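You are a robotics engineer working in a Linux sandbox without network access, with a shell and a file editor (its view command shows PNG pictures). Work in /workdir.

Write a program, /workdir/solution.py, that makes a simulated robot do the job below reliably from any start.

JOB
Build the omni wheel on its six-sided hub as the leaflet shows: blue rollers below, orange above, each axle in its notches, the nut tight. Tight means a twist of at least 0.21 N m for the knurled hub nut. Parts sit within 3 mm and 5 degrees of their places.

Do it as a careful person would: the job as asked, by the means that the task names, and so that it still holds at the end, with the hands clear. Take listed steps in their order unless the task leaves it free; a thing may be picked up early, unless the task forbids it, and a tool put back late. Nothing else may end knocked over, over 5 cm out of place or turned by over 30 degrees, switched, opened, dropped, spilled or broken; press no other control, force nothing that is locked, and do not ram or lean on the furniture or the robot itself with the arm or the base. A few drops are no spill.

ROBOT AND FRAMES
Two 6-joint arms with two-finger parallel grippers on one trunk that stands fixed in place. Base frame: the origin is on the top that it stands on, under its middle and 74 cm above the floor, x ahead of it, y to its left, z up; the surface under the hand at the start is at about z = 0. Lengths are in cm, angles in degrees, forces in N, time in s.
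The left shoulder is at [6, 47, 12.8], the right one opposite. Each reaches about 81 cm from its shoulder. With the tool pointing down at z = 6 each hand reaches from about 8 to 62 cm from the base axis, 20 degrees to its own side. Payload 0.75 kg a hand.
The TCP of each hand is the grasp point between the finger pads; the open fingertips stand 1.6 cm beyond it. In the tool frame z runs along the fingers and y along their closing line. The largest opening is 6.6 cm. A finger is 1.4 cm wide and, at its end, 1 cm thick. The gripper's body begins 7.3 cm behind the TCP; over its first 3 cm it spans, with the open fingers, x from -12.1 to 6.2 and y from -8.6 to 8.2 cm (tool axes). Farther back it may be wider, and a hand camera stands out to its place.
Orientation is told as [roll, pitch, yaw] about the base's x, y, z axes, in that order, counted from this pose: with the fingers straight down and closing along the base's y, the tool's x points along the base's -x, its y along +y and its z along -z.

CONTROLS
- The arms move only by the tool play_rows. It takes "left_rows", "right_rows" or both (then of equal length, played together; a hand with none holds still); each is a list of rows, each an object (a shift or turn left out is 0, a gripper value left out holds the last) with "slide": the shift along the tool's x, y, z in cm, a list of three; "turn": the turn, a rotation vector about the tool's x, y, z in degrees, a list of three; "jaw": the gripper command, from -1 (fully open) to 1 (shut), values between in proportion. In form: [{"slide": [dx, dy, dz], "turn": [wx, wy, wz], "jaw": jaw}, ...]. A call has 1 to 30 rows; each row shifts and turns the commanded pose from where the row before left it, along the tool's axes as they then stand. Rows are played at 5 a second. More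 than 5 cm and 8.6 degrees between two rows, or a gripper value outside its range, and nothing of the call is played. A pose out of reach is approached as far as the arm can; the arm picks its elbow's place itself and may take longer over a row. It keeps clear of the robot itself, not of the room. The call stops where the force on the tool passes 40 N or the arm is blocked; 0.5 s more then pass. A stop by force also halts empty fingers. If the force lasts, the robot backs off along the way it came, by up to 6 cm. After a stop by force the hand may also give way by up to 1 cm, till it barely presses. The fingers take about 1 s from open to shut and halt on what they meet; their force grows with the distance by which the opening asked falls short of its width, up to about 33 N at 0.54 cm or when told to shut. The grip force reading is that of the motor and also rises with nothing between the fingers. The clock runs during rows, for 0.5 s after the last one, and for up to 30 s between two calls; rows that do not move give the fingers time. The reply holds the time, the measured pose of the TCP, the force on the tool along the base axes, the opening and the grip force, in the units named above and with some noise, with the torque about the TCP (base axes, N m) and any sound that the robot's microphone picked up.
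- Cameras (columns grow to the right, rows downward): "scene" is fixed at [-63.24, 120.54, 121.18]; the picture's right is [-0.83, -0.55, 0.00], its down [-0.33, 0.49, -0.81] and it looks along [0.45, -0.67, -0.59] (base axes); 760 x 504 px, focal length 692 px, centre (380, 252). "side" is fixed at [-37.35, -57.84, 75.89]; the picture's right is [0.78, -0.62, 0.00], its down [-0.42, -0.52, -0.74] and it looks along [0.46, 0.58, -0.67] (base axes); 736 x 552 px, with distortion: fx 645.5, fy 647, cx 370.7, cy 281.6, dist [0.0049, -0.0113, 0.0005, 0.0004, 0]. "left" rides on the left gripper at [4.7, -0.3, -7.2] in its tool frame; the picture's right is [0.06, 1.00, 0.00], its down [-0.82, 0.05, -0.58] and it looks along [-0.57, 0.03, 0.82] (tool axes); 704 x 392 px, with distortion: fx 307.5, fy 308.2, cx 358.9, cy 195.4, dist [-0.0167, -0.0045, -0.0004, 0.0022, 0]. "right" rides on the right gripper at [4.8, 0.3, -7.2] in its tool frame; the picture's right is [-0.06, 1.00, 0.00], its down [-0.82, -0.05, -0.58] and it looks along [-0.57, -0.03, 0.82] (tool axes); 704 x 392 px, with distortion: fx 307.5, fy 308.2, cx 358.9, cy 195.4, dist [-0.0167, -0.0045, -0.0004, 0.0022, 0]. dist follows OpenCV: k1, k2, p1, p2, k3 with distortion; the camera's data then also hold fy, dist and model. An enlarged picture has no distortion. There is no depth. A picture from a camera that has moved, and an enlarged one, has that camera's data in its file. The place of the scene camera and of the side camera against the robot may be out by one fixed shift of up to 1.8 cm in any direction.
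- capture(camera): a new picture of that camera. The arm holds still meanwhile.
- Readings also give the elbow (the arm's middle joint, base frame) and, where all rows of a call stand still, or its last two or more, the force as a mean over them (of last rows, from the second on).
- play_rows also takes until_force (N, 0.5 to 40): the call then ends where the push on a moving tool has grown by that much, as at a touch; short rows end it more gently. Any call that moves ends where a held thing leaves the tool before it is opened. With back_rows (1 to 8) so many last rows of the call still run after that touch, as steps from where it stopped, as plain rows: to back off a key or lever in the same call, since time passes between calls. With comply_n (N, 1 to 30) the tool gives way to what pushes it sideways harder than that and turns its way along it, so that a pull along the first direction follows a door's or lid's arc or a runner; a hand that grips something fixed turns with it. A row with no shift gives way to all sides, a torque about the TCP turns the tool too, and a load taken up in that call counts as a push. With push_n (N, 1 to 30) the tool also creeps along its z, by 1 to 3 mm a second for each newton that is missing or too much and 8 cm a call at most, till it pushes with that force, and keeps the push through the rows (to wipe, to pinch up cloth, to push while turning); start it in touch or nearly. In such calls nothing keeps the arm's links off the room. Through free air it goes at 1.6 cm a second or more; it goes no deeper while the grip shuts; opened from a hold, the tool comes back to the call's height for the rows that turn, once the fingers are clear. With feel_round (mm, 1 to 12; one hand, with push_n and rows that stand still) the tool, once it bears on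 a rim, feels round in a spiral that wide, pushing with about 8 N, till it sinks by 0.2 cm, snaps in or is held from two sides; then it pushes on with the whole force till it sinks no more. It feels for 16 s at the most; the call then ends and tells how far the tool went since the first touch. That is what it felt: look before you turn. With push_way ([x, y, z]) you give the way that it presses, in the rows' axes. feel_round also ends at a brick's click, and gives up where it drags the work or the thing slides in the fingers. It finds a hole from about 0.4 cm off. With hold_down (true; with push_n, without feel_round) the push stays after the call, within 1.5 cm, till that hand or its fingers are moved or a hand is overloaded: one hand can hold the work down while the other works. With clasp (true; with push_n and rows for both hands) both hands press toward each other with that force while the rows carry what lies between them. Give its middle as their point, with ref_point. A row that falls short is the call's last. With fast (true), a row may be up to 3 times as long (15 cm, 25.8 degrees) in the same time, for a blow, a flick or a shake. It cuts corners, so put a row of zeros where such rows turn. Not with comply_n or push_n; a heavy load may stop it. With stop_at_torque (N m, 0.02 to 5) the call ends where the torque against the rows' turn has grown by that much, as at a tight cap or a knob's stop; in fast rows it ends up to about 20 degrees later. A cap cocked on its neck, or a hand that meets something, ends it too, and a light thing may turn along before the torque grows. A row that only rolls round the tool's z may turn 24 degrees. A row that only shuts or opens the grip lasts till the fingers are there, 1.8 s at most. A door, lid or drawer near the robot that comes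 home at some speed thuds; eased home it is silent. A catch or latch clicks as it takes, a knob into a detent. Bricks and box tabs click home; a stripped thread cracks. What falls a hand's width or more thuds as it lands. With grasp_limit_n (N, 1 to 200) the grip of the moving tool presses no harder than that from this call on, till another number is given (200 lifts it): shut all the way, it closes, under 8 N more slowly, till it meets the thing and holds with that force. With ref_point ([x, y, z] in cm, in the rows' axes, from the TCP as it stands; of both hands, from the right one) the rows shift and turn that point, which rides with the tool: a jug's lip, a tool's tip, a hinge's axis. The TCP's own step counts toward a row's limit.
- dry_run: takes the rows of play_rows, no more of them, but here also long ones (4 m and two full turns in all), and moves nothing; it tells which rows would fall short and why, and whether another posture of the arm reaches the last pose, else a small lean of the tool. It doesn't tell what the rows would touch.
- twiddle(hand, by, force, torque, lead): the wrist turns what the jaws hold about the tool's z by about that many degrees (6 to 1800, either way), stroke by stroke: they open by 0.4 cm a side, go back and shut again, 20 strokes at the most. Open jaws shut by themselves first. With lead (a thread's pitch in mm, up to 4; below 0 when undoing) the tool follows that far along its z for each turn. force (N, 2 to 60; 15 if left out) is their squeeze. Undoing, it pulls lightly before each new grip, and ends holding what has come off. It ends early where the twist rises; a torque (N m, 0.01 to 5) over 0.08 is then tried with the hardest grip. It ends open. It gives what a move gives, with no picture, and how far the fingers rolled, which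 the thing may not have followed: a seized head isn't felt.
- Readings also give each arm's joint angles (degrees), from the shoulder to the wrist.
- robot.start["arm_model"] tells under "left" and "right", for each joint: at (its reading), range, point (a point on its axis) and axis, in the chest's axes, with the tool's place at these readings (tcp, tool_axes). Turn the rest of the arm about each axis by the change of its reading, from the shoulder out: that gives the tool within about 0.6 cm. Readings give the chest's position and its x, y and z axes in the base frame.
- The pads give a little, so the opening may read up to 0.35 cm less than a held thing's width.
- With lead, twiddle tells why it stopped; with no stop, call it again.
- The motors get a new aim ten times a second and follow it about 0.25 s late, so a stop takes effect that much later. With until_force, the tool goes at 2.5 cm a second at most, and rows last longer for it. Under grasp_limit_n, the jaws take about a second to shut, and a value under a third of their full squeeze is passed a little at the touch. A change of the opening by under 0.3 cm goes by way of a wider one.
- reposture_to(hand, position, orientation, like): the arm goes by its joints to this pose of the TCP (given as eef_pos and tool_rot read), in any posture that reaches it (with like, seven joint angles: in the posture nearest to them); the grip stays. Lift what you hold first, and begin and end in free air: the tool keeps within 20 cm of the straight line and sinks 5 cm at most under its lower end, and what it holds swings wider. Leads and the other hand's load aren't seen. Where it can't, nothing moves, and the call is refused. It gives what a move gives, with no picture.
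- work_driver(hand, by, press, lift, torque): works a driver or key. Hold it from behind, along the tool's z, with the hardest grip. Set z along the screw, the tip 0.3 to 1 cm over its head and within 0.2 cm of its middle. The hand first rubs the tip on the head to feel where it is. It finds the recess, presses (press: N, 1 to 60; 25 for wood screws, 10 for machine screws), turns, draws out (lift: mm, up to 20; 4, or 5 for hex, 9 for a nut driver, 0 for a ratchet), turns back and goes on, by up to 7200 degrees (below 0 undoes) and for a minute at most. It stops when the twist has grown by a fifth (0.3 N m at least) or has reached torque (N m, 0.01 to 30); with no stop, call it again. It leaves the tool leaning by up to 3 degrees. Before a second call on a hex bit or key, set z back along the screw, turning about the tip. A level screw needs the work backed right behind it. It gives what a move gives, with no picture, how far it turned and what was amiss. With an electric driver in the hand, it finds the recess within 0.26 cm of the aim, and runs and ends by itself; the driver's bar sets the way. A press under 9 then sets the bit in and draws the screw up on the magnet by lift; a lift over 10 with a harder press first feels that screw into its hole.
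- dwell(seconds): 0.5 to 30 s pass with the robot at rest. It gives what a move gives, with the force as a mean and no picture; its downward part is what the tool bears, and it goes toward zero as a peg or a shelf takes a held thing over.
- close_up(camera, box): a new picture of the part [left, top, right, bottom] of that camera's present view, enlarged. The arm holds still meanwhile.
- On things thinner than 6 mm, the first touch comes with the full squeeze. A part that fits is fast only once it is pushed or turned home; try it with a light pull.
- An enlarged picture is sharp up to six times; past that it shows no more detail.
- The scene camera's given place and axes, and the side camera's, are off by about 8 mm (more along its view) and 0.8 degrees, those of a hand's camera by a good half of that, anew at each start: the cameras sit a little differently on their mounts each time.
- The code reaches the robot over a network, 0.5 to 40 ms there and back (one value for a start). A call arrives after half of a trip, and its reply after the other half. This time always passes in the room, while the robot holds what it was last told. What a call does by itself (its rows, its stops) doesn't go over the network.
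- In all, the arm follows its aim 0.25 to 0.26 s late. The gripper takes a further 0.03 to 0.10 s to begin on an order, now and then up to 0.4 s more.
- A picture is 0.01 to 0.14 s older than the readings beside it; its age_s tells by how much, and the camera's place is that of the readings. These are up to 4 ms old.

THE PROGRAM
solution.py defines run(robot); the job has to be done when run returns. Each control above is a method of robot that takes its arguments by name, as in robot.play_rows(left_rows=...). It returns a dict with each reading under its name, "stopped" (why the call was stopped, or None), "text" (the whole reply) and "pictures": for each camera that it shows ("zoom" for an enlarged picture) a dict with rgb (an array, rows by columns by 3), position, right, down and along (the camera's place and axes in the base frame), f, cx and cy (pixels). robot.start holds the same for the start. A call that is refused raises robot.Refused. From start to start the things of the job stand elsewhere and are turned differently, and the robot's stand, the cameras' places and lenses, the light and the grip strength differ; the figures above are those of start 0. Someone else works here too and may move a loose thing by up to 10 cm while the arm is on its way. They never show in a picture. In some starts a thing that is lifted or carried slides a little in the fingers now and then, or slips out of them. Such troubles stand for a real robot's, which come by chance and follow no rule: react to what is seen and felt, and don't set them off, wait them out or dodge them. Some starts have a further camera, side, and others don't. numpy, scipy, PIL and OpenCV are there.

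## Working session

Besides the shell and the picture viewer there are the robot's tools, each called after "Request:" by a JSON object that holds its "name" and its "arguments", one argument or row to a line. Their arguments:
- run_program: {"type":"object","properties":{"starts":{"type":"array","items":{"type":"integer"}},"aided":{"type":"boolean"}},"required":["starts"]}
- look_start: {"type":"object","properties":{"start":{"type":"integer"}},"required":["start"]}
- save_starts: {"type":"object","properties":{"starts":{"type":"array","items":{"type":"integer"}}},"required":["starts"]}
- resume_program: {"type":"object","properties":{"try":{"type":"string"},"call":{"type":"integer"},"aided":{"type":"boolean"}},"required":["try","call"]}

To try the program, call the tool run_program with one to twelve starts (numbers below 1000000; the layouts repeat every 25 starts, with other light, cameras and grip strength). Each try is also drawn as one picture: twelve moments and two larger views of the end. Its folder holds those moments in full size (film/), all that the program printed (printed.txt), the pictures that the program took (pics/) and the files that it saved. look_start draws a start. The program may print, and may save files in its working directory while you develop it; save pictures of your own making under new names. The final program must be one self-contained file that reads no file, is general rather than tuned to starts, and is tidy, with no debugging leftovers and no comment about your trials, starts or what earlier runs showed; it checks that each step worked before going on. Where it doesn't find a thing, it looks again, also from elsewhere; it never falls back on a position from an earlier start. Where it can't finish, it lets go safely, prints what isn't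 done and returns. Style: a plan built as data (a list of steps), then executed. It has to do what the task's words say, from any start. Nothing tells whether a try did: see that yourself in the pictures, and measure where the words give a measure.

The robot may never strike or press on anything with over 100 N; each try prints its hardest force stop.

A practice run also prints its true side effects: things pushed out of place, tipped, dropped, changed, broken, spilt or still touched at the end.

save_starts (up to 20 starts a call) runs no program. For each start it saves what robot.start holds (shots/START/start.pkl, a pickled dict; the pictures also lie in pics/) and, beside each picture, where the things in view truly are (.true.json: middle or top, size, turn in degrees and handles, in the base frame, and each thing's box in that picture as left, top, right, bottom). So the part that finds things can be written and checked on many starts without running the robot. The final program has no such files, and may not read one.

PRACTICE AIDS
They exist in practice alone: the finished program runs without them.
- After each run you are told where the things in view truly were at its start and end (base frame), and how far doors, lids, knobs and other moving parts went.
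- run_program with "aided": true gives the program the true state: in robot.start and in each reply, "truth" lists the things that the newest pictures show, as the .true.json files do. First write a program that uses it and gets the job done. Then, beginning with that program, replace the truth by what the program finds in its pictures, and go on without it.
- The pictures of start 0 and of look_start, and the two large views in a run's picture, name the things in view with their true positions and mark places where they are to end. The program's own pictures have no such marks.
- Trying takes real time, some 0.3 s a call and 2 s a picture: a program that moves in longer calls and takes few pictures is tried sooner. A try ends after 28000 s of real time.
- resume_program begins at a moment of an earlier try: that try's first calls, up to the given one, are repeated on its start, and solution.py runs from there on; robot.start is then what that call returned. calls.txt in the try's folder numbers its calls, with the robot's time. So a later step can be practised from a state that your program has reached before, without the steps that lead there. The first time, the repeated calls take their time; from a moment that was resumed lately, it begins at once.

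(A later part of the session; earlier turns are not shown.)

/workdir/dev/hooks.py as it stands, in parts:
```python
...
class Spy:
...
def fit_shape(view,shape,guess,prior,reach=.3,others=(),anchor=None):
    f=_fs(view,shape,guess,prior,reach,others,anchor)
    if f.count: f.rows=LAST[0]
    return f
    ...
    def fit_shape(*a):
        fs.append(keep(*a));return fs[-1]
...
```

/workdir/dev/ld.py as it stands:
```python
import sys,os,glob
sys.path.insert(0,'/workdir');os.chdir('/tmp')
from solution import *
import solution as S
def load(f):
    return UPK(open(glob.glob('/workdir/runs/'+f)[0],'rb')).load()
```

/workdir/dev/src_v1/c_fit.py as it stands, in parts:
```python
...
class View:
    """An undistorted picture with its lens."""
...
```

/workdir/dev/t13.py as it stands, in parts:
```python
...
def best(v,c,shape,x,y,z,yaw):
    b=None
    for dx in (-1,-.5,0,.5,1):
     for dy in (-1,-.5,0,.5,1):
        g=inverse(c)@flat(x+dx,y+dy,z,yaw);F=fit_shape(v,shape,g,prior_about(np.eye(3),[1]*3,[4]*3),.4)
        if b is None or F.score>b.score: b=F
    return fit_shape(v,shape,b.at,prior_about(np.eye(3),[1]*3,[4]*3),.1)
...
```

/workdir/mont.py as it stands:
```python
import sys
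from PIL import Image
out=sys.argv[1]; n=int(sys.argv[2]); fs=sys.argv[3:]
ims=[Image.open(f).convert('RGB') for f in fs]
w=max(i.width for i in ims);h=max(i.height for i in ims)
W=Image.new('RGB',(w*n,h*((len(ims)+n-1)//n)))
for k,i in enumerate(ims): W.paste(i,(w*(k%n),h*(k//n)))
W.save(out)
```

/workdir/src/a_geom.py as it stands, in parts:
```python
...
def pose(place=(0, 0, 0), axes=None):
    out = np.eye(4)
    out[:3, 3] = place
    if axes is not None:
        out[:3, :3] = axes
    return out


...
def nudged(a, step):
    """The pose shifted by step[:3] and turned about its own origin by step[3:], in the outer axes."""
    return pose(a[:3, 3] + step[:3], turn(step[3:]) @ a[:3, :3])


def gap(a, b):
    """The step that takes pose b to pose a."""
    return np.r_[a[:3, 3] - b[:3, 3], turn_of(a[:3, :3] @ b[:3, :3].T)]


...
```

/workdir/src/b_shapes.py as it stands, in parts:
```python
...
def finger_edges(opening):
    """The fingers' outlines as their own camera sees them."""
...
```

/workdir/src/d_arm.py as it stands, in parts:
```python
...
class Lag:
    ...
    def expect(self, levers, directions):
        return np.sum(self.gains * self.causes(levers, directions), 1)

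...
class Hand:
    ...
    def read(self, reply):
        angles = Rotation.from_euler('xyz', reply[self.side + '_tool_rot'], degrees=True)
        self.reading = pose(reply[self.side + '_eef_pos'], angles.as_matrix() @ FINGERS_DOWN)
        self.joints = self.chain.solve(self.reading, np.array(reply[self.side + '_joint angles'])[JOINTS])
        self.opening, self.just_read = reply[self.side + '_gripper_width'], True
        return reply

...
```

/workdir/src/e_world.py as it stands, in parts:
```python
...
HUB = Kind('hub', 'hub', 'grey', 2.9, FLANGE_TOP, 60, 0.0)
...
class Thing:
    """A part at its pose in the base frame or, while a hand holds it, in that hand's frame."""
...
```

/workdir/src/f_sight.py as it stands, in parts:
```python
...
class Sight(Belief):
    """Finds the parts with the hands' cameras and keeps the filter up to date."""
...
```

View /workdir/v/m.png

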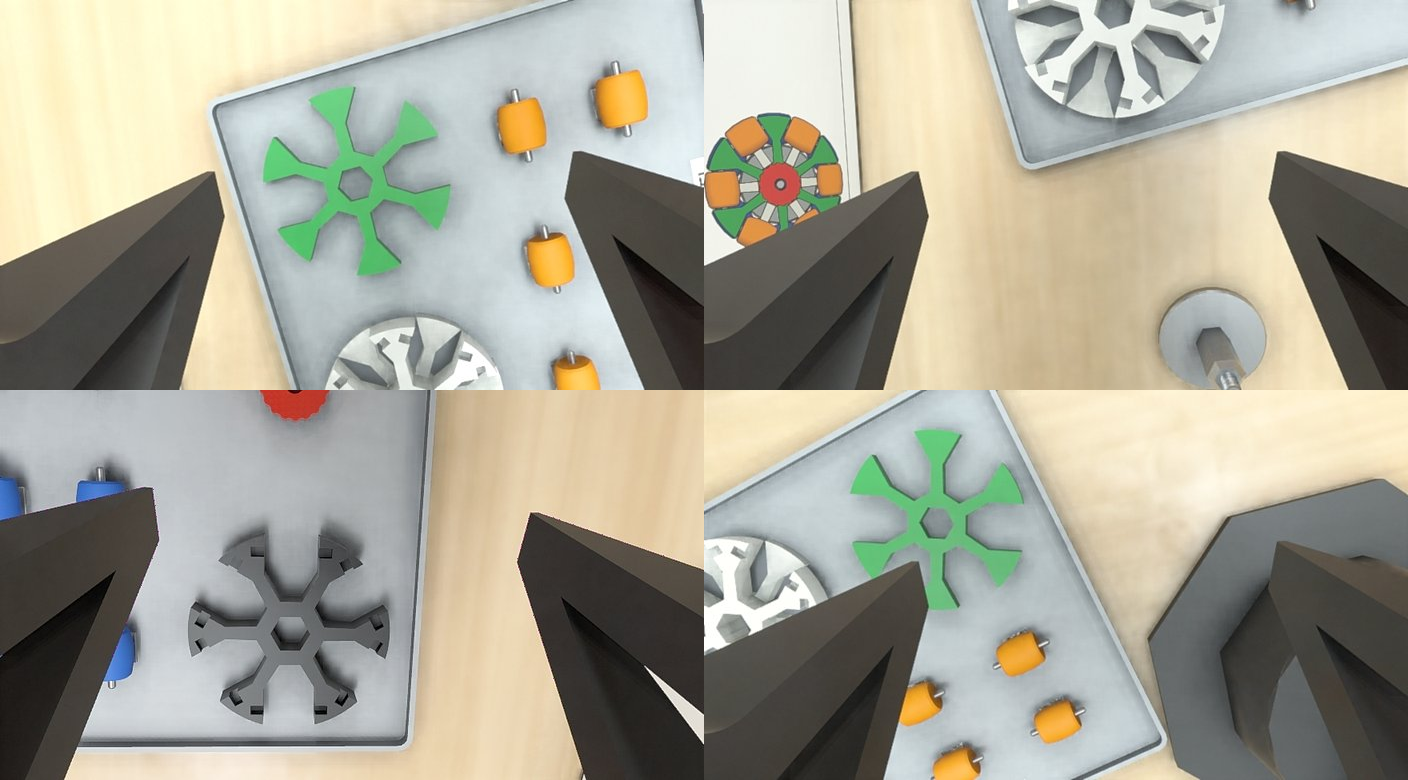

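```bash
cd /workdir; ls runs/031_start4/pics | head -20; cat runs/031_start4/pics/031*.json | head -c 600; cat > dev/t21.py <<'E'
from ld import *
import json
def pic(f):
    d=json.load(open(f[:-4]+'.json'));d['rgb']=np.array(Image.open(f).convert('RGB'));return d
if __name__=='__main__':
  b,st,c=load('031_start4/state0025.pkl');h=b.hands[1]
  f=sorted(glob.glob('/workdir/runs/031_start4/pics/*zoom.png'))[6];print(f)
  v=View(pic(f));fingers=Thing(HUB,pose(),None);fingers.holder=h
  at,_,spread=b.expect(h,fingers);R=[]
  for shift in itertools.product((0,-.55,.55,-1.1,1.1),(0,-.55,.55,-1.1,1.1),(0,1,-1,2)):
    fit=fit_shape(v,finger_edges(6.6),nudged(at,np.r_[shift,0,0,0]),np.linalg.inv(spread),.3,anchor=at);R.append((fit.score,shift,gap(fit.at,at)))
  for r in sorted(R,key=lambda r:-r[0])[:8]: print(r)
E
cd dev; python t21.py
```

```text
000_left.json
000_left.png
000_right.json
000_right.png
000_scene.json
000_scene.png
000_side.json
000_side.png
009_zoom.json
009_zoom.png
012_zoom.json
012_zoom.png
016_zoom.json
016_zoom.png
019_zoom.json
019_zoom.png
023_zoom.json
023_zoom.png
026_zoom.json
026_zoom.png
/workdir/runs/031_start4/pics/035_zoom.png
(np.float64(0.9931356315112856), (0.55, 0, 2), array([ 0.74,  0.43,  1.53,  0.18,  0.42, -0.12]))
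(np.float64(0.9931355652977029), (0.55, 0.55, 2), array([ 0.74,  0.43,  1.53,  0.18,  0.42, -0.12]))
(np.float64(0.9931336632292566), (0.55, 0.55, 1), array([ 0.74,  0.43,  1.53,  0.18,  0.42, -0.12]))
(np.float64(0.8145036606220943), (1.1, 0.55, 1), array([ 1.03,  0.7 ,  0.36,  0.51, -0.9 ,  1.69]))
(np.float64(0.8144638782746445), (1.1, 1.1, 0), array([ 1.03,  0.7 ,  0.36,  0.51, -0.9 ,  1.69]))
(np.float64(0.8144606501912633), (1.1, 0.55, 0), array([ 1.03,  0.7 ,  0.36,  0.51, -0.9 ,  1.69]))
(np.float64(0.8050766656272714), (1.1, 0, 2), array([0.86, 0.34, 1.85, 0.08, 0.28, 0.4 ]))
(np.float64(0.6869324909637592), (0.55, 0.55, 0), array([ 0.69,  0.94, -0.41,  0.22,  0.27,  0.08]))cat: 'runs/031_start4/pics/031*.json': No such file or directory
```

```bash
cd /workdir; ls shots | tr '\n' ' '; cat > dev/t22.py <<'E'
from ld import *
class R: pass
out=[]
for d in sorted(glob.glob('/workdir/shots/*/start.pkl')):
    r=R();r.start=pickle.load(open(d,'rb'));b=Sight(r)
    for h in b.hands:
        p=dict(r.start['pictures'][h.side]);K=np.array([[p['f'],0,p['cx']-.5],[0,p.get('fy',p['f']),p['cy']-.5],[0,0,1]]);K2=K.copy();K2[1,1]=K[0,0]
        p['rgb']=cv2.undistort(p['rgb'],K,np.array(p.get('dist',[0]*5),float),None,K2)
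        v=View(p);fingers=Thing(HUB,pose(),None);fingers.holder=h
        at,_,spread=b.expect(h,fingers);best=None
        for n,shift in enumerate(sorted(itertools.product((0,-.55,.55,-1.1,1.1),(0,-.55,.55,-1.1,1.1),(0,1,-1,2,-2)),key=lambda s:np.linalg.norm(np.array(s)*[1,1,.6]))):
            fit=fit_shape(v,finger_edges(h.opening),nudged(at,np.r_[shift,0,0,0]),np.linalg.inv(spread),.3,anchor=at)
            if fit.score>.93: best=fit;break
        if best: out.append(np.r_[gap(best.at,at),n,h.sign])
        else: print('fail',d,h.side)
out=np.array(out);print(len(out),out.mean(0),out.std(0),np.abs(out).max(0));print(out[out[:,7]>0].mean(0),out[out[:,7]<0].mean(0))
E
cd dev; python t22.py
```

```text
0 1 10 11 12 13 14 15 16 17 18 19 2 20 21 22 23 24 3 4 5 6 7 8 9 fail /workdir/shots/12/start.pkl left
fail /workdir/shots/21/start.pkl left
48 [-0.02 -0.    0.21  0.22  0.04 -0.09  3.96 -0.04] [0.33 0.27 0.58 0.17 0.22 0.29 6.4  1.  ] [ 0.74  0.6   1.59  0.64  0.51  0.84 31.    1.  ]
[-0.08 -0.08  0.23  0.23 -0.09 -0.01  3.26  1.  ] [ 0.03  0.07  0.2   0.21  0.16 -0.16  4.6  -1.  ]
```

```bash
cd /workdir; sed -n '640,700p' runs/031_start24/log.txt | grep -v "fit \|recognise" | cut -c1-330 | head -40; echo; grep -A75 "STEP put on the star" runs/031_start6/log.txt | grep -E "TWIST|STEP|Trouble|grasp|TRUTH" | cut -c1-190
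```

```text
[100 c412 t473] STEP empty the hands  cpu 47
[100 c414 t476]  move r [22.6  4.9 10.4] yaw 139 miss [ 0.06  0.04 -0.79]
[100 c415 t477] TRUTH hub [19.6  2.   3.5] -101.0 0 [('low', 'r0.0', 1.6, -101.0, 0), ('mid', 'r0.1', 3.6, -101.0, 0), ('blu', 'r4.0', 2.0, -71.0, 15), ('blu', 'r3.9', 2.0, -71.0, 12), ('blu', 'r4.0', 2.0, -11.0, 2), ('blu', 'r4.0', 2.0, -11.0, 53), ('blu', 'r4.0', 2.0, -131.0, 13), ('blu', 'r4.0', 2.0, -131.0, 13), ('ora', 'r4.
[100 c415 t477] STEP lay in orange roller 6 right cpu 47
[100 c415 t477] survey {'lower carrier': [], 'blue roller': [], 'hub nut': [[14.4, 28.6]], 'middle carrier': [], 'star cover': [[17.2, -25.5]], 'orange roller': [], 'hub': []}
[100 c415 t477] survey {'lower carrier': [], 'blue roller': [], 'hub nut': [[14.4, 28.6]], 'middle carrier': [], 'star cover': [[17.2, -25.5]], 'orange roller': [], 'hub': []}
[100 c415 t477] survey {'lower carrier': [], 'blue roller': [], 'hub nut': [[14.4, 28.6]], 'middle carrier': [], 'star cover': [[17.2, -25.5]], 'orange roller': [], 'hub': []}
[100 c415 t477] survey {'lower carrier': [], 'blue roller': [], 'hub nut': [[14.4, 28.6]], 'middle carrier': [], 'star cover': [[17.2, -25.5]], 'orange roller': [], 'hub': []}
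[100 c415 t477] survey {'lower carrier': [], 'blue roller': [], 'hub nut': [[14.4, 28.6]], 'middle carrier': [], 'star cover': [[17.2, -25.5]], 'orange roller': [], 'hub': []}
[100 c415 t477] survey {'lower carrier': [], 'blue roller': [], 'hub nut': [[14.4, 28.6]], 'middle carrier': [], 'star cover': [[17.2, -25.5]], 'orange roller': [], 'hub': []}
[100 c415 t477] survey {'lower carrier': [], 'blue roller': [], 'hub nut': [[14.4, 28.6]], 'middle carrier': [], 'star cover': [[17.2, -25.5]], 'orange roller': [], 'hub': []}
[100 c415 t477] survey {'lower carrier': [], 'blue roller': [], 'hub nut': [[14.4, 28.6]], 'middle carrier': [], 'star cover': [[17.2, -25.5]], 'orange roller': [], 'hub': []}
[100 c415 t477] survey {'lower carrier': [], 'blue roller': [], 'hub nut': [[14.4, 28.6]], 'middle carrier': [], 'star cover': [[17.2, -25.5]], 'orange roller': [], 'hub': []}
[100 c415 t477] Trouble lay in orange roller 6 Trouble('the orange roller is nowhere to be seen') | find:1210 < pick:1308 < put_roller:1546
[100 c415 t477] TRUTH hub [19.6  2.   3.5] -101.0 0 [('low', 'r0.0', 1.6, -101.0, 0), ('mid', 'r0.1', 3.6, -101.0, 0), ('blu', 'r4.0', 2.0, -71.0, 15), ('blu', 'r3.9', 2.0, -71.0, 12), ('blu', 'r4.0', 2.0, -11.0, 2), ('blu', 'r4.0', 2.0, -11.0, 53), ('blu', 'r4.0', 2.0, -131.0, 13), ('blu', 'r4.0', 2.0, -131.0, 13), ('ora', 'r4.
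[100 c415 t477] STEP empty the hands  cpu 49
[100 c416 t480] Trouble empty the hands Trouble('a pose is out of reach') | solve:538 < joints_for:613 < route:629 < move:672 < let_go:1330 < empty_hands:1353
[100 c416 t480] TRUTH hub [19.6  2.   3.5] -101.0 0 [('low', 'r0.0', 1.6, -101.0, 0), ('mid', 'r0.1', 3.6, -101.0, 0), ('blu', 'r4.0', 2.0, -71.0, 15), ('blu', 'r3.9', 2.0, -71.0, 12), ('blu', 'r4.0', 2.0, -11.0, 2), ('blu', 'r4.0', 2.0, -11.0, 53), ('blu', 'r4.0', 2.0, -131.0, 13), ('blu', 'r4.0', 2.0, -131.0, 13), ('ora', 'r4.
[100 c416 t480] STEP empty the hands  cpu 49
[100 c417 t480] Trouble empty the hands Trouble('a pose is out of reach') | solve:538 < joints_for:613 < route:629 < move:672 < let_go:1330 < empty_hands:1353
[100 c417 t480] TRUTH hub [19.6  2.   3.5] -101.0 0 [('low', 'r0.0', 1.6, -101.0, 0), ('mid', 'r0.1', 3.6, -101.0, 0), ('blu', 'r4.0', 2.0, -71.0, 15), ('blu', 'r3.9', 2.0, -71.0, 12), ('blu', 'r4.0', 2.0, -11.0, 2), ('blu', 'r4.0', 2.0, -11.0, 53), ('blu', 'r4.0', 2.0, -131.0, 13), ('blu', 'r4.0', 2.0, -131.0, 13), ('ora', 'r4.
[100 c417 t480] STEP empty the hands  cpu 49
[100 c418 t481] Trouble empty the hands Trouble('a pose is out of reach') | solve:538 < joints_for:613 < route:629 < move:672 < let_go:1330 < empty_hands:1353
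[100 c418 t481] TRUTH hub [19.6  2.   3.5] -101.0 0 [('low', 'r0.0', 1.6, -101.0, 0), ('mid', 'r0.1', 3.6, -101.0, 0), ('blu', 'r4.0', 2.0, -71.0, 15), ('blu', 'r3.9', 2.0, -71.0, 12), ('blu', 'r4.0', 2.0, -11.0, 2), ('blu', 'r4.0', 2.0, -11.0, 53), ('blu', 'r4.0', 2.0, -131.0, 13), ('blu', 'r4.0', 2.0, -131.0, 13), ('ora', 'r4.
[100 c418 t481] STEP park the left hand left cpu 49
[100 c418 t481] TRUTH hub [19.6  2.   3.5] -101.0 0 [('low', 'r0.0', 1.6, -101.0, 0), ('mid', 'r0.1', 3.6, -101.0, 0), ('blu', 'r4.0', 2.0, -71.0, 15), ('blu', 'r3.9', 2.0, -71.0, 12), ('blu', 'r4.0', 2.0, -11.0, 2), ('blu', 'r4.0', 2.0, -11.0, 53), ('blu', 'r4.0', 2.0, -131.0, 13), ('blu', 'r4.0', 2.0, -131.0, 13), ('ora', 'r4.
[100 c418 t481] STEP park the right hand right cpu 49
[100 c418 t481] Trouble park the right hand Trouble('no way leads there') | travel:1131 < park:1141
[100 c418 t481] TRUTH hub [19.6  2.   3.5] -101.0 0 [('low', 'r0.0', 1.6, -101.0, 0), ('mid', 'r0.1', 3.6, -101.0, 0), ('blu', 'r4.0', 2.0, -71.0, 15), ('blu', 'r3.9', 2.0, -71.0, 12), ('blu', 'r4.0', 2.0, -11.0, 2), ('blu', 'r4.0', 2.0, -11.0, 53), ('blu', 'r4.0', 2.0, -131.0, 13), ('blu', 'r4.0', 2.0, -131.0, 13), ('ora', 'r4.
[100 c418 t481] END cpu 49

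[121 c504 t590] STEP put on the star cover right cpu 63
[124 c515 t606] grasp star cover w 3.57 in hand [0.05 0.   0.34]
[126 c522 t615] TWIST [0.13 3.34] [0.72 0.72 0.41] 104
[127 c524 t616] TWIST [ 0.15 -0.72] [0.74 0.74 0.72] 108
[127 c527 t620] TRUTH hub [18.3  2.7  3.5] -90.0 0 [('low', 'r0.0', 1.6, -92.0, 0), ('mid', 'r0.0', 3.6, -91.0, 0), ('sta', 'r0.1', 5.3, -93.0, 0), ('blu', 'r4.0', 2.0, -61.0, 9), ('blu', 'r
[127 c527 t620] STEP settle the star cover right cpu 66
[128 c530 t622] TWIST [ 0.07 -5.66] [0.73 0.71 0.72] 121
[129 c535 t631] grasp star cover w 3.58 in hand [0.   0.   0.28]
[130 c536 t631] TWIST [ 0.1  -1.46] [0.73 0.74 0.36] 104
[131 c538 t632] TWIST [ 0.1 -1.2] [0.7  0.69 0.37] 103
[132 c540 t633] TWIST [0.08 0.95] [0.71 0.7  0.35] 106
[133 c542 t634] TWIST [0.08 1.23] [0.7  0.73 0.36] 109
[134 c548 t641] TWIST [ 0.16 -8.71] [0.7 0.7 0.7] 118
[135 c553 t650] grasp star cover w 3.61 in hand [-0.03  0.    0.2 ]
[136 c554 t650] TWIST [0.11 0.31] [0.72 0.71 0.4 ] 107
```

```bash
cd /workdir; for s in 1 6 16; do echo == $s; grep -E "STEP (stand|settle|tight)|NUT|grasp hub|!!|sound" runs/031_start$s/log.txt | cut -c1-110 | tail -12;  done; grep -h "TRUTH" runs/031_start1/log.txt | cut -c1-60 | awk '{print $1,$2,$3,$6,$7,$8,$9,$10,$11}' | uniq -f3 | head -20
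```

```text
== 1
[141 c628 t752] NUT left 0.582 wheel yaw 30.5 [0.85 1.   1.   1.   1.  ]
[142 c638 t771] NUT left 0.497 wheel yaw 30.3 [0.84 1.   1.   1.   1.  ]
[143 c652 t796] NUT left 0.409 wheel yaw 30.1 [0.85 0.53 1.   1.   1.  ]
[144 c664 t818] NUT left 0.322 wheel yaw 29.9 [0.85 1.   1.   1.   1.  ]
[145 c674 t837] NUT left 0.249 wheel yaw 29.7 [0.83 1.   1.   1.   1.  ]
[146 c684 t857] NUT left 0.157 wheel yaw 29.5 [0.84 1.   1.   1.   1.  ]
[147 c694 t876] NUT left 0.081 wheel yaw 26.7 [0.83 1.   1.   1.   1.  ]
[148 c703 t892] NUT left 0.041 wheel yaw 26.3 [0.85 1.   1.   1.   1.  ]
[148 c703 t892] STEP tighten the nut left cpu 80
[150 c708 t900] NUT left 0.035 wheel yaw 26.4 [0.87 0.99 0.99 0.99 0.99]
[150 c714 t915] !! play_rows stopped in row 20 (left hand): the torque grew by the amount asked; the commanded
[151 c716 t917] NUT left 0.050 wheel yaw 11.3 [0.84 0.84 0.99 0.99 0.99 0.99]
== 6
[163 c681 t825] NUT left 0.578 wheel yaw 17.8 [0.88 0.99 0.99 0.99 1.  ]
[164 c691 t844] NUT left 0.499 wheel yaw 17.8 [0.87 0.57 1.   1.   1.  ]
[165 c701 t863] NUT left 0.413 wheel yaw 17.7 [0.87 1.   1.   1.   1.  ]
[166 c711 t883] NUT left 0.318 wheel yaw 18.6 [0.87 0.54 0.99 0.99 0.99]
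[167 c721 t902] NUT left 0.249 wheel yaw 18.7 [0.88 1.   1.   1.   1.  ]
[168 c731 t921] NUT left 0.168 wheel yaw 18.8 [0.87 0.99 1.   0.53 1.  ]
[169 c741 t940] NUT left 0.084 wheel yaw 18.8 [0.87 0.99 0.99 0.99 0.99]
[170 c750 t957] NUT left 0.023 wheel yaw 18.7 [0.87 1.   1.   1.   1.  ]
[170 c750 t957] STEP tighten the nut left cpu 86
[172 c755 t965] NUT left 0.022 wheel yaw 18.8 [0.87 1.   1.   1.   1.  ]
[172 c761 t977] !! play_rows stopped in row 10 (left hand): the torque grew by the amount asked; the commanded
[173 c763 t979] NUT left 0.017 wheel yaw 18.0 [0.86 0.98 0.55 0.98 0.98]
== 16
[144 c619 t695] NUT left 0.587 wheel yaw -7.9 [0.86 1.   1.   1.   1.  ]
[145 c629 t714] NUT left 0.498 wheel yaw -8.1 [0.87 1.   1.   0.54 1.  ]
[146 c639 t733] NUT left 0.418 wheel yaw -8.3 [0.87 1.   0.99 0.44 0.55]
[147 c649 t752] NUT left 0.327 wheel yaw -8.3 [0.86 1.   1.   0.53 0.42]
[148 c659 t771] NUT left 0.243 wheel yaw -8.5 [0.87 1.   0.99 0.5  0.53]
[149 c669 t790] NUT left 0.161 wheel yaw -8.6 [0.87 1.   1.   1.   1.  ]
[150 c681 t812] NUT left 0.074 wheel yaw -8.7 [0.87 1.   1.   1.   1.  ]
[151 c692 t830] NUT left 0.046 wheel yaw -12.8 [0.86 0.99 0.99 0.99 0.99]
[151 c692 t830] STEP tighten the nut left cpu 76
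[153 c697 t838] NUT left 0.041 wheel yaw -12.9 [0.86 0.99 0.53 0.99 0.99]
[153 c703 t850] !! play_rows stopped in row 10 (left hand): the torque grew by the amount asked; the commanded
[154 c705 t852] NUT left 0.039 wheel yaw -14.2 [0.82 0.99 0.99 0.99 0.99]
[6 c25 t24] [20.1 -2.5 3.5] -85.0 0 []
[18 c72 t71] [17.9 -2. 3.5] -85.0 0 []
[23 c93 t100] [17.9 -2. 3.5] -85.0 0 [('low',
[66 c304 t338] [17.8 -1.6 3.5] -85.0 0 [('low',
[130 c566 t664] [17.8 -1.8 3.5] -87.0 0 [('low',
[137 c600 t703] [17.6 -1.6 3.5] -88.0 0 [('low',
[148 c703 t892] [17.4 -1.3 3.5] -92.0 0 [('low',
[151 c717 t918] [16.9 -1. 3.5] -107.0 0 [('low',
```

```bash
cd /workdir; awk '/STEP settle the star/{f=1} /STEP start the nut/{f=0} f' runs/031_start6/log.txt | grep -E "TWIST|STEP|Trouble|grasp|TRUTH|move" | cut -c1-170; grep -h TRUTH runs/031_start6/log.txt | tail -1 | cut -c1-200; python mont.py v/m.png 3 runs/031_start6/p12[6789].jpg runs/031_start6/p13[34].jpg
```

```text
[127 c527 t620] STEP settle the star cover right cpu 66
[127 c529 t622]  move r [18.7 -0.3 12.1] yaw 90 miss [ 0.03 -0.01  0.13]
[128 c530 t622] TWIST [ 0.07 -5.66] [0.73 0.71 0.72] 121
[128 c532 t624]  move r [18.7  2.7  7.1] yaw 87 miss [0.06 0.02 0.02]
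[129 c534 t626]  move r [18.7  2.6  5.1] yaw 87 miss [ 0.07 -0.   -0.02]
[129 c535 t631] grasp star cover w 3.58 in hand [0.   0.   0.28]
[130 c536 t631] TWIST [ 0.1  -1.46] [0.73 0.74 0.36] 104
[131 c538 t632] TWIST [ 0.1 -1.2] [0.7  0.69 0.37] 103
[132 c540 t633] TWIST [0.08 0.95] [0.71 0.7  0.35] 106
[133 c542 t634] TWIST [0.08 1.23] [0.7  0.73 0.36] 109
[133 c544 t638]  move r [18.7  2.6 10.4] yaw 89 miss [-0.01  0.04 -0.03]
[133 c547 t641]  move r [18.7 -0.3 12.1] yaw 90 miss [0.   0.04 0.15]
[134 c548 t641] TWIST [ 0.16 -8.71] [0.7 0.7 0.7] 118
[134 c550 t643]  move r [18.7  2.6  7.1] yaw 88 miss [-0.02 -0.02  0.03]
[135 c552 t644]  move r [18.7  2.6  5.1] yaw 88 miss [-0.03 -0.02 -0.1 ]
[135 c553 t650] grasp star cover w 3.61 in hand [-0.03  0.    0.2 ]
[136 c554 t650] TWIST [0.11 0.31] [0.72 0.71 0.4 ] 107
[136 c556 t654]  move r [18.7  2.5 10.4] yaw 88 miss [-0.05 -0.04 -0.17]
[136 c559 t657]  move r [18.7 -0.3 12.1] yaw 90 miss [-0.02  0.07  0.12]
[137 c560 t657] TWIST [ 0.1  -4.93] [0.69 0.69 0.54] 118
[137 c562 t659]  move r [18.7  2.6  7.1] yaw 88 miss [-0.1  -0.05 -0.06]
[138 c564 t661]  move r [18.7  2.5  5.1] yaw 88 miss [ 0.   -0.04 -0.2 ]
[138 c565 t662]  move r [18.7  2.5  6.6] yaw 88 miss [-0.02  0.01  0.04]
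[138 c566 t664]  move r [18.7  2.5  5.1] yaw 88 miss [-0.01  0.16  0.41]
[138 c567 t666]  move r [18.7  2.5  6.6] yaw 88 miss [-0.01  0.03  0.02]
[138 c568 t668]  move r [18.7  2.5  5.1] yaw 88 miss [0.13 0.08 0.47]
[138 c569 t669]  move r [18.7  2.5  6.6] yaw 88 miss [0.   0.09 0.2 ]
[138 c570 t671]  move r [18.7  2.5  5.1] yaw 88 miss [ 0.03 -0.05 -0.1 ]
[138 c571 t677] grasp star cover w 3.6 in hand [-0.05  0.    0.2 ]
[139 c572 t677] TWIST [0.09 0.11] [0.73 0.73 0.39] 106
[139 c574 t681]  move r [18.7  2.4 10.5] yaw 87 miss [ 0.04 -0.03 -0.01]
[139 c577 t684]  move r [18.7 -0.4 12.1] yaw 90 miss [0.01 0.08 0.2 ]
[140 c578 t684] TWIST [ 0.03 -7.92] [0.67 0.67 0.47] 117
[140 c580 t686]  move r [18.8  2.5  7.1] yaw 87 miss [-0.01 -0.03 -0.06]
[141 c582 t688]  move r [18.8  2.5  5.1] yaw 87 miss [-0.02  0.03 -0.13]
[141 c583 t693] grasp star cover w 3.59 in hand [0.03 0.   0.17]
[142 c584 t693] TWIST [ 0.11 -0.51] [0.72 0.72 0.63] 108
[142 c586 t697]  move r [18.7  2.4 10.4] yaw 87 miss [ 0.05 -0.02  0.17]
[142 c587 t699] Trouble settle the star cover Trouble('the star cover does not stay square to the post') | settle_plate:1524
[142 c587 t699] TRUTH hub [18.3  2.3  3.5] -93.0 0 [('low', 'r0.0', 1.6, -94.0, 0), ('mid', 'r0.0', 3.6, -93.0, 0), ('sta', 'r0.1', 5.3, -93.0, 0), ('blu', 'r3.9', 2.0, -
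[142 c587 t699] STEP empty the hands  cpu 72
[142 c587 t699] TRUTH hub [18.3  2.3  3.5] -93.0 0 [('low', 'r0.0', 1.6, -94.0, 0), ('mid', 'r0.0', 3.6, -93.0, 0), ('sta', 'r0.1', 5.3, -93.0, 0), ('blu', 'r3.9', 2.0, -
[142 c587 t699] STEP settle the star cover right cpu 72
[142 c589 t700]  move r [18.8 -0.5 12.1] yaw 90 miss [0.05 0.05 0.  ]
[143 c590 t700] TWIST [ 0.03 -4.21] [0.64 0.63 0.46] 117
[143 c592 t702]  move r [18.8  2.4  7.1] yaw 87 miss [ 0.12 -0.06 -0.09]
[144 c594 t704]  move r [18.8  2.4  5.1] yaw 87 miss [ 0.08 -0.05 -0.06]
[144 c595 t710] grasp star cover w 3.62 in hand [-0.05  0.    0.24]
[145 c596 t710] TWIST [0.07 0.94] [0.75 0.75 0.39] 102
[146 c598 t710] TWIST [0.08 0.04] [0.75 0.74 0.41] 106
[146 c600 t715]  move r [18.7  2.3 10.4] yaw 86 miss [ 0.02 -0.05  0.04]
[146 c603 t717]  move r [18.8 -0.5 12. ] yaw 90 miss [-0.02  0.01  0.04]
[147 c604 t717] TWIST [ 0.08 -3.4 ] [0.7  0.69 0.68] 120
[147 c606 t720]  move r [18.7  2.4  7.1] yaw 86 miss [ 0.11 -0.   -0.03]
[148 c608 t721]  move r [18.7  2.3  5.1] yaw 86 miss [0.03 0.04 0.01]
[148 c609 t727] grasp star cover w 3.58 in hand [0.04 0.   0.31]
[149 c610 t727] TWIST [0.1  0.91] [0.68 0.68 0.42] 109
[150 c612 t728] TWIST [0.1  0.57] [0.71 0.73 0.4 ] 107
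[150 c614 t732]  move r [18.7  2.3 10.4] yaw 84 miss [-0.03 -0.06 -0.17]
[150 c617 t735]  move r [18.7 -0.6 12. ] yaw 90 miss [ 0.03  0.02 -0.04]
[151 c618 t735] TWIST [ 0.09 -2.09] [0.73 0.73 0.51] 119
[151 c618 t735] TRUTH hub [18.3  2.1  3.5] -94.0 0 [('low', 'r0.1', 1.6, -96.0, 0), ('mid', 'r0.0', 3.6, -95.0, 0), ('sta', 'r0.1', 5.3, -96.0, 0), ('blu', 'r3.9', 2.0, -
[173 c766 t984] TRUTH hub [18.   1.8  3.5] -99.0 0 [('low', 'r0.1', 1.6, -100.0, 0), ('mid', 'r0.0', 3.6, -99.0, 0), ('sta', 'r0.0', 5.3, -99.0, 0), ('blu', 'r4.0', 2.0, -69.0, 10), ('blu', 'r4.0', 2.
```

View /workdir/v/m.png

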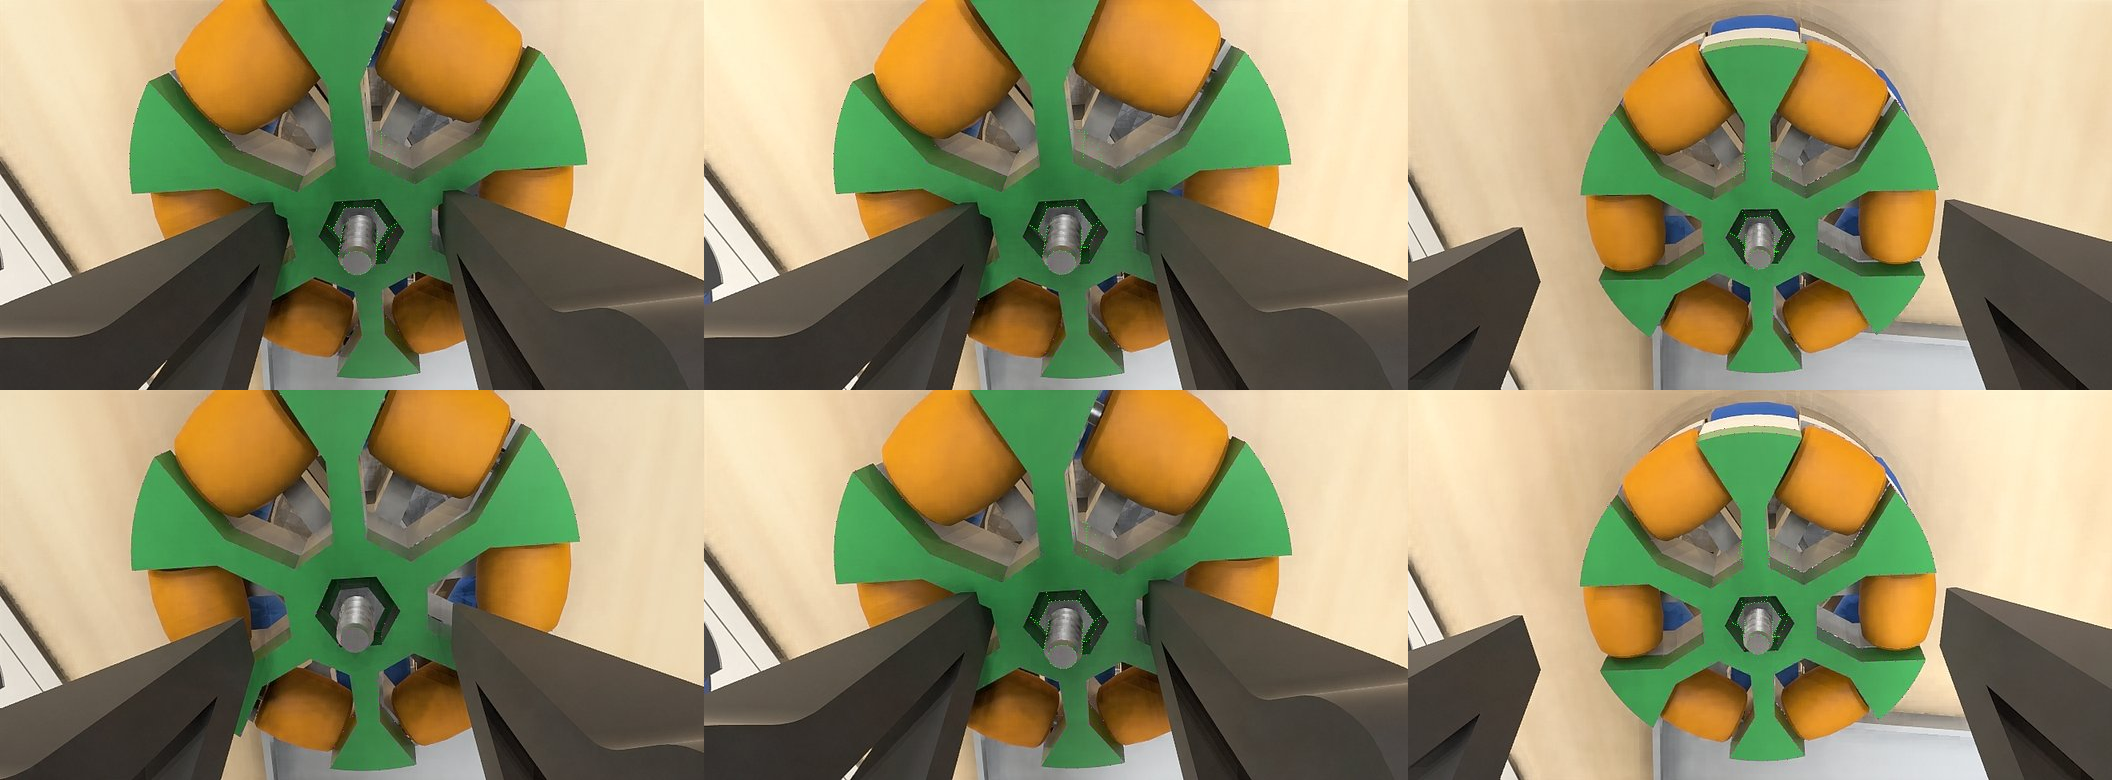

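```bash
cd /workdir; cat > dev/stat.py <<'E'
import sys,glob,re
w=lambda a:(a+30)%60-30
for d in sorted(sum((glob.glob('/workdir/runs/%s*'%a) for a in sys.argv[1:]),[])):
    try: L=open(d+'/log.txt').read().split('\n')
    except OSError: continue
    out=[];step='';tw=None;last=None
    for l in L:
        if 'STEP' in l: step=l.split('STEP ')[1]
        m=re.search(r'TWIST \[\s*(\S+)\s+(\S+?)\s*\]',l)
        if m: tw=float(m[2])
        if 'TRUTH' in l:
            m=re.search(r'\] (\S+) (\S+) (\[.*)',l.split('hub',1)[1]);hy=float(m[1]);P=eval(m[3]);last=(hy,P)
            if step.startswith(('settle','check')): out.append('%s %s(%s)'%(step[:2]+step.split()[2][:1],','.join('%d'%w(p[3]-hy) for p in P if p[0] in('low','mid','sta')),tw))
    print(d[-11:],' | '.join(out),'| end',last and [round(w(p[3]-last[0])) for p in last[1] if p[0] in('low','mid','sta')])
E
python dev/stat.py 030 031; cat runs/03[01]*/log.txt | grep -B22 "HOME" | grep -E "OFFSET|HOME" | awk '/OFFSET/{o=$0} /HOME/{if(o!="")print o, $0; o=""}' | sed -E 's/\[[0-9]+ c[0-9]+ t[0-9]+\] //g' | awk '{gsub(/[\[\]]/," "); print $4}' | sort -n | tr '\n' ' '
```

```text
/030_start3 sel 1(0.49) | chb -2(-2.03) | sem -1,0(-0.43) | cho -1,0(-1.05) | ses -1,-1,0(-0.94) | end [-2, -1, 0]
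/031_start0 sel 0(0.29) | end [0]
/031_start1 sel 0(1.29) | chb 0(0.64) | sem 0,0(0.73) | cho 0,0(-1.17) | ses -1,-1,-1(-1.58) | end [-1, -2, -2]
031_start13 sel 0(-0.32) | chb 0(0.33) | end [0]
031_start16 sel 0(-0.47) | chb 1(0.15) | sem 1,1(0.71) | cho 0,1(1.16) | ses -1,-1,-2(-1.96) | end [-1, -1, -2]
031_start24 sel -1(-0.27) | chb 0(1.19) | sem -1,0(0.59) | end [0, 0]
/031_start4  | end []
/031_start5 sel 0(0.48) | chb 3(2.77) | end [3]
/031_start6 sel 1(0.19) | chb -1(-1.52) | sem -1,0(-0.35) | cho -1,1(-0.97) | ses -1,0,0(-0.51) | ses -2,-1,-2(-2.09) | end [-1, 0, 0]
0.2 0.22 0.22 0.23 0.25 0.25 0.25 0.27 0.28 0.28 0.28 0.28 0.29 0.3 0.3 0.31 0.33 0.33 0.33 0.34 0.34 0.34 0.35 0.35 0.36 0.36 0.36 0.36 0.36 0.37 0.37 0.37 0.38 0.38 0.38 0.38 0.39 0.39 0.39 0.39 0.39 0.4 0.4 0.4 0.4 0.4 0.4 0.41 0.41 0.42 0.42 0.43 0.43 0.44 0.44 0.44 0.44 0.45 0.45 0.47 0.48 0.48 0.48 0.49 0.49 0.5 0.51 0.55 0.55 0.62 0.67 0.68 0.74 0.76 
```

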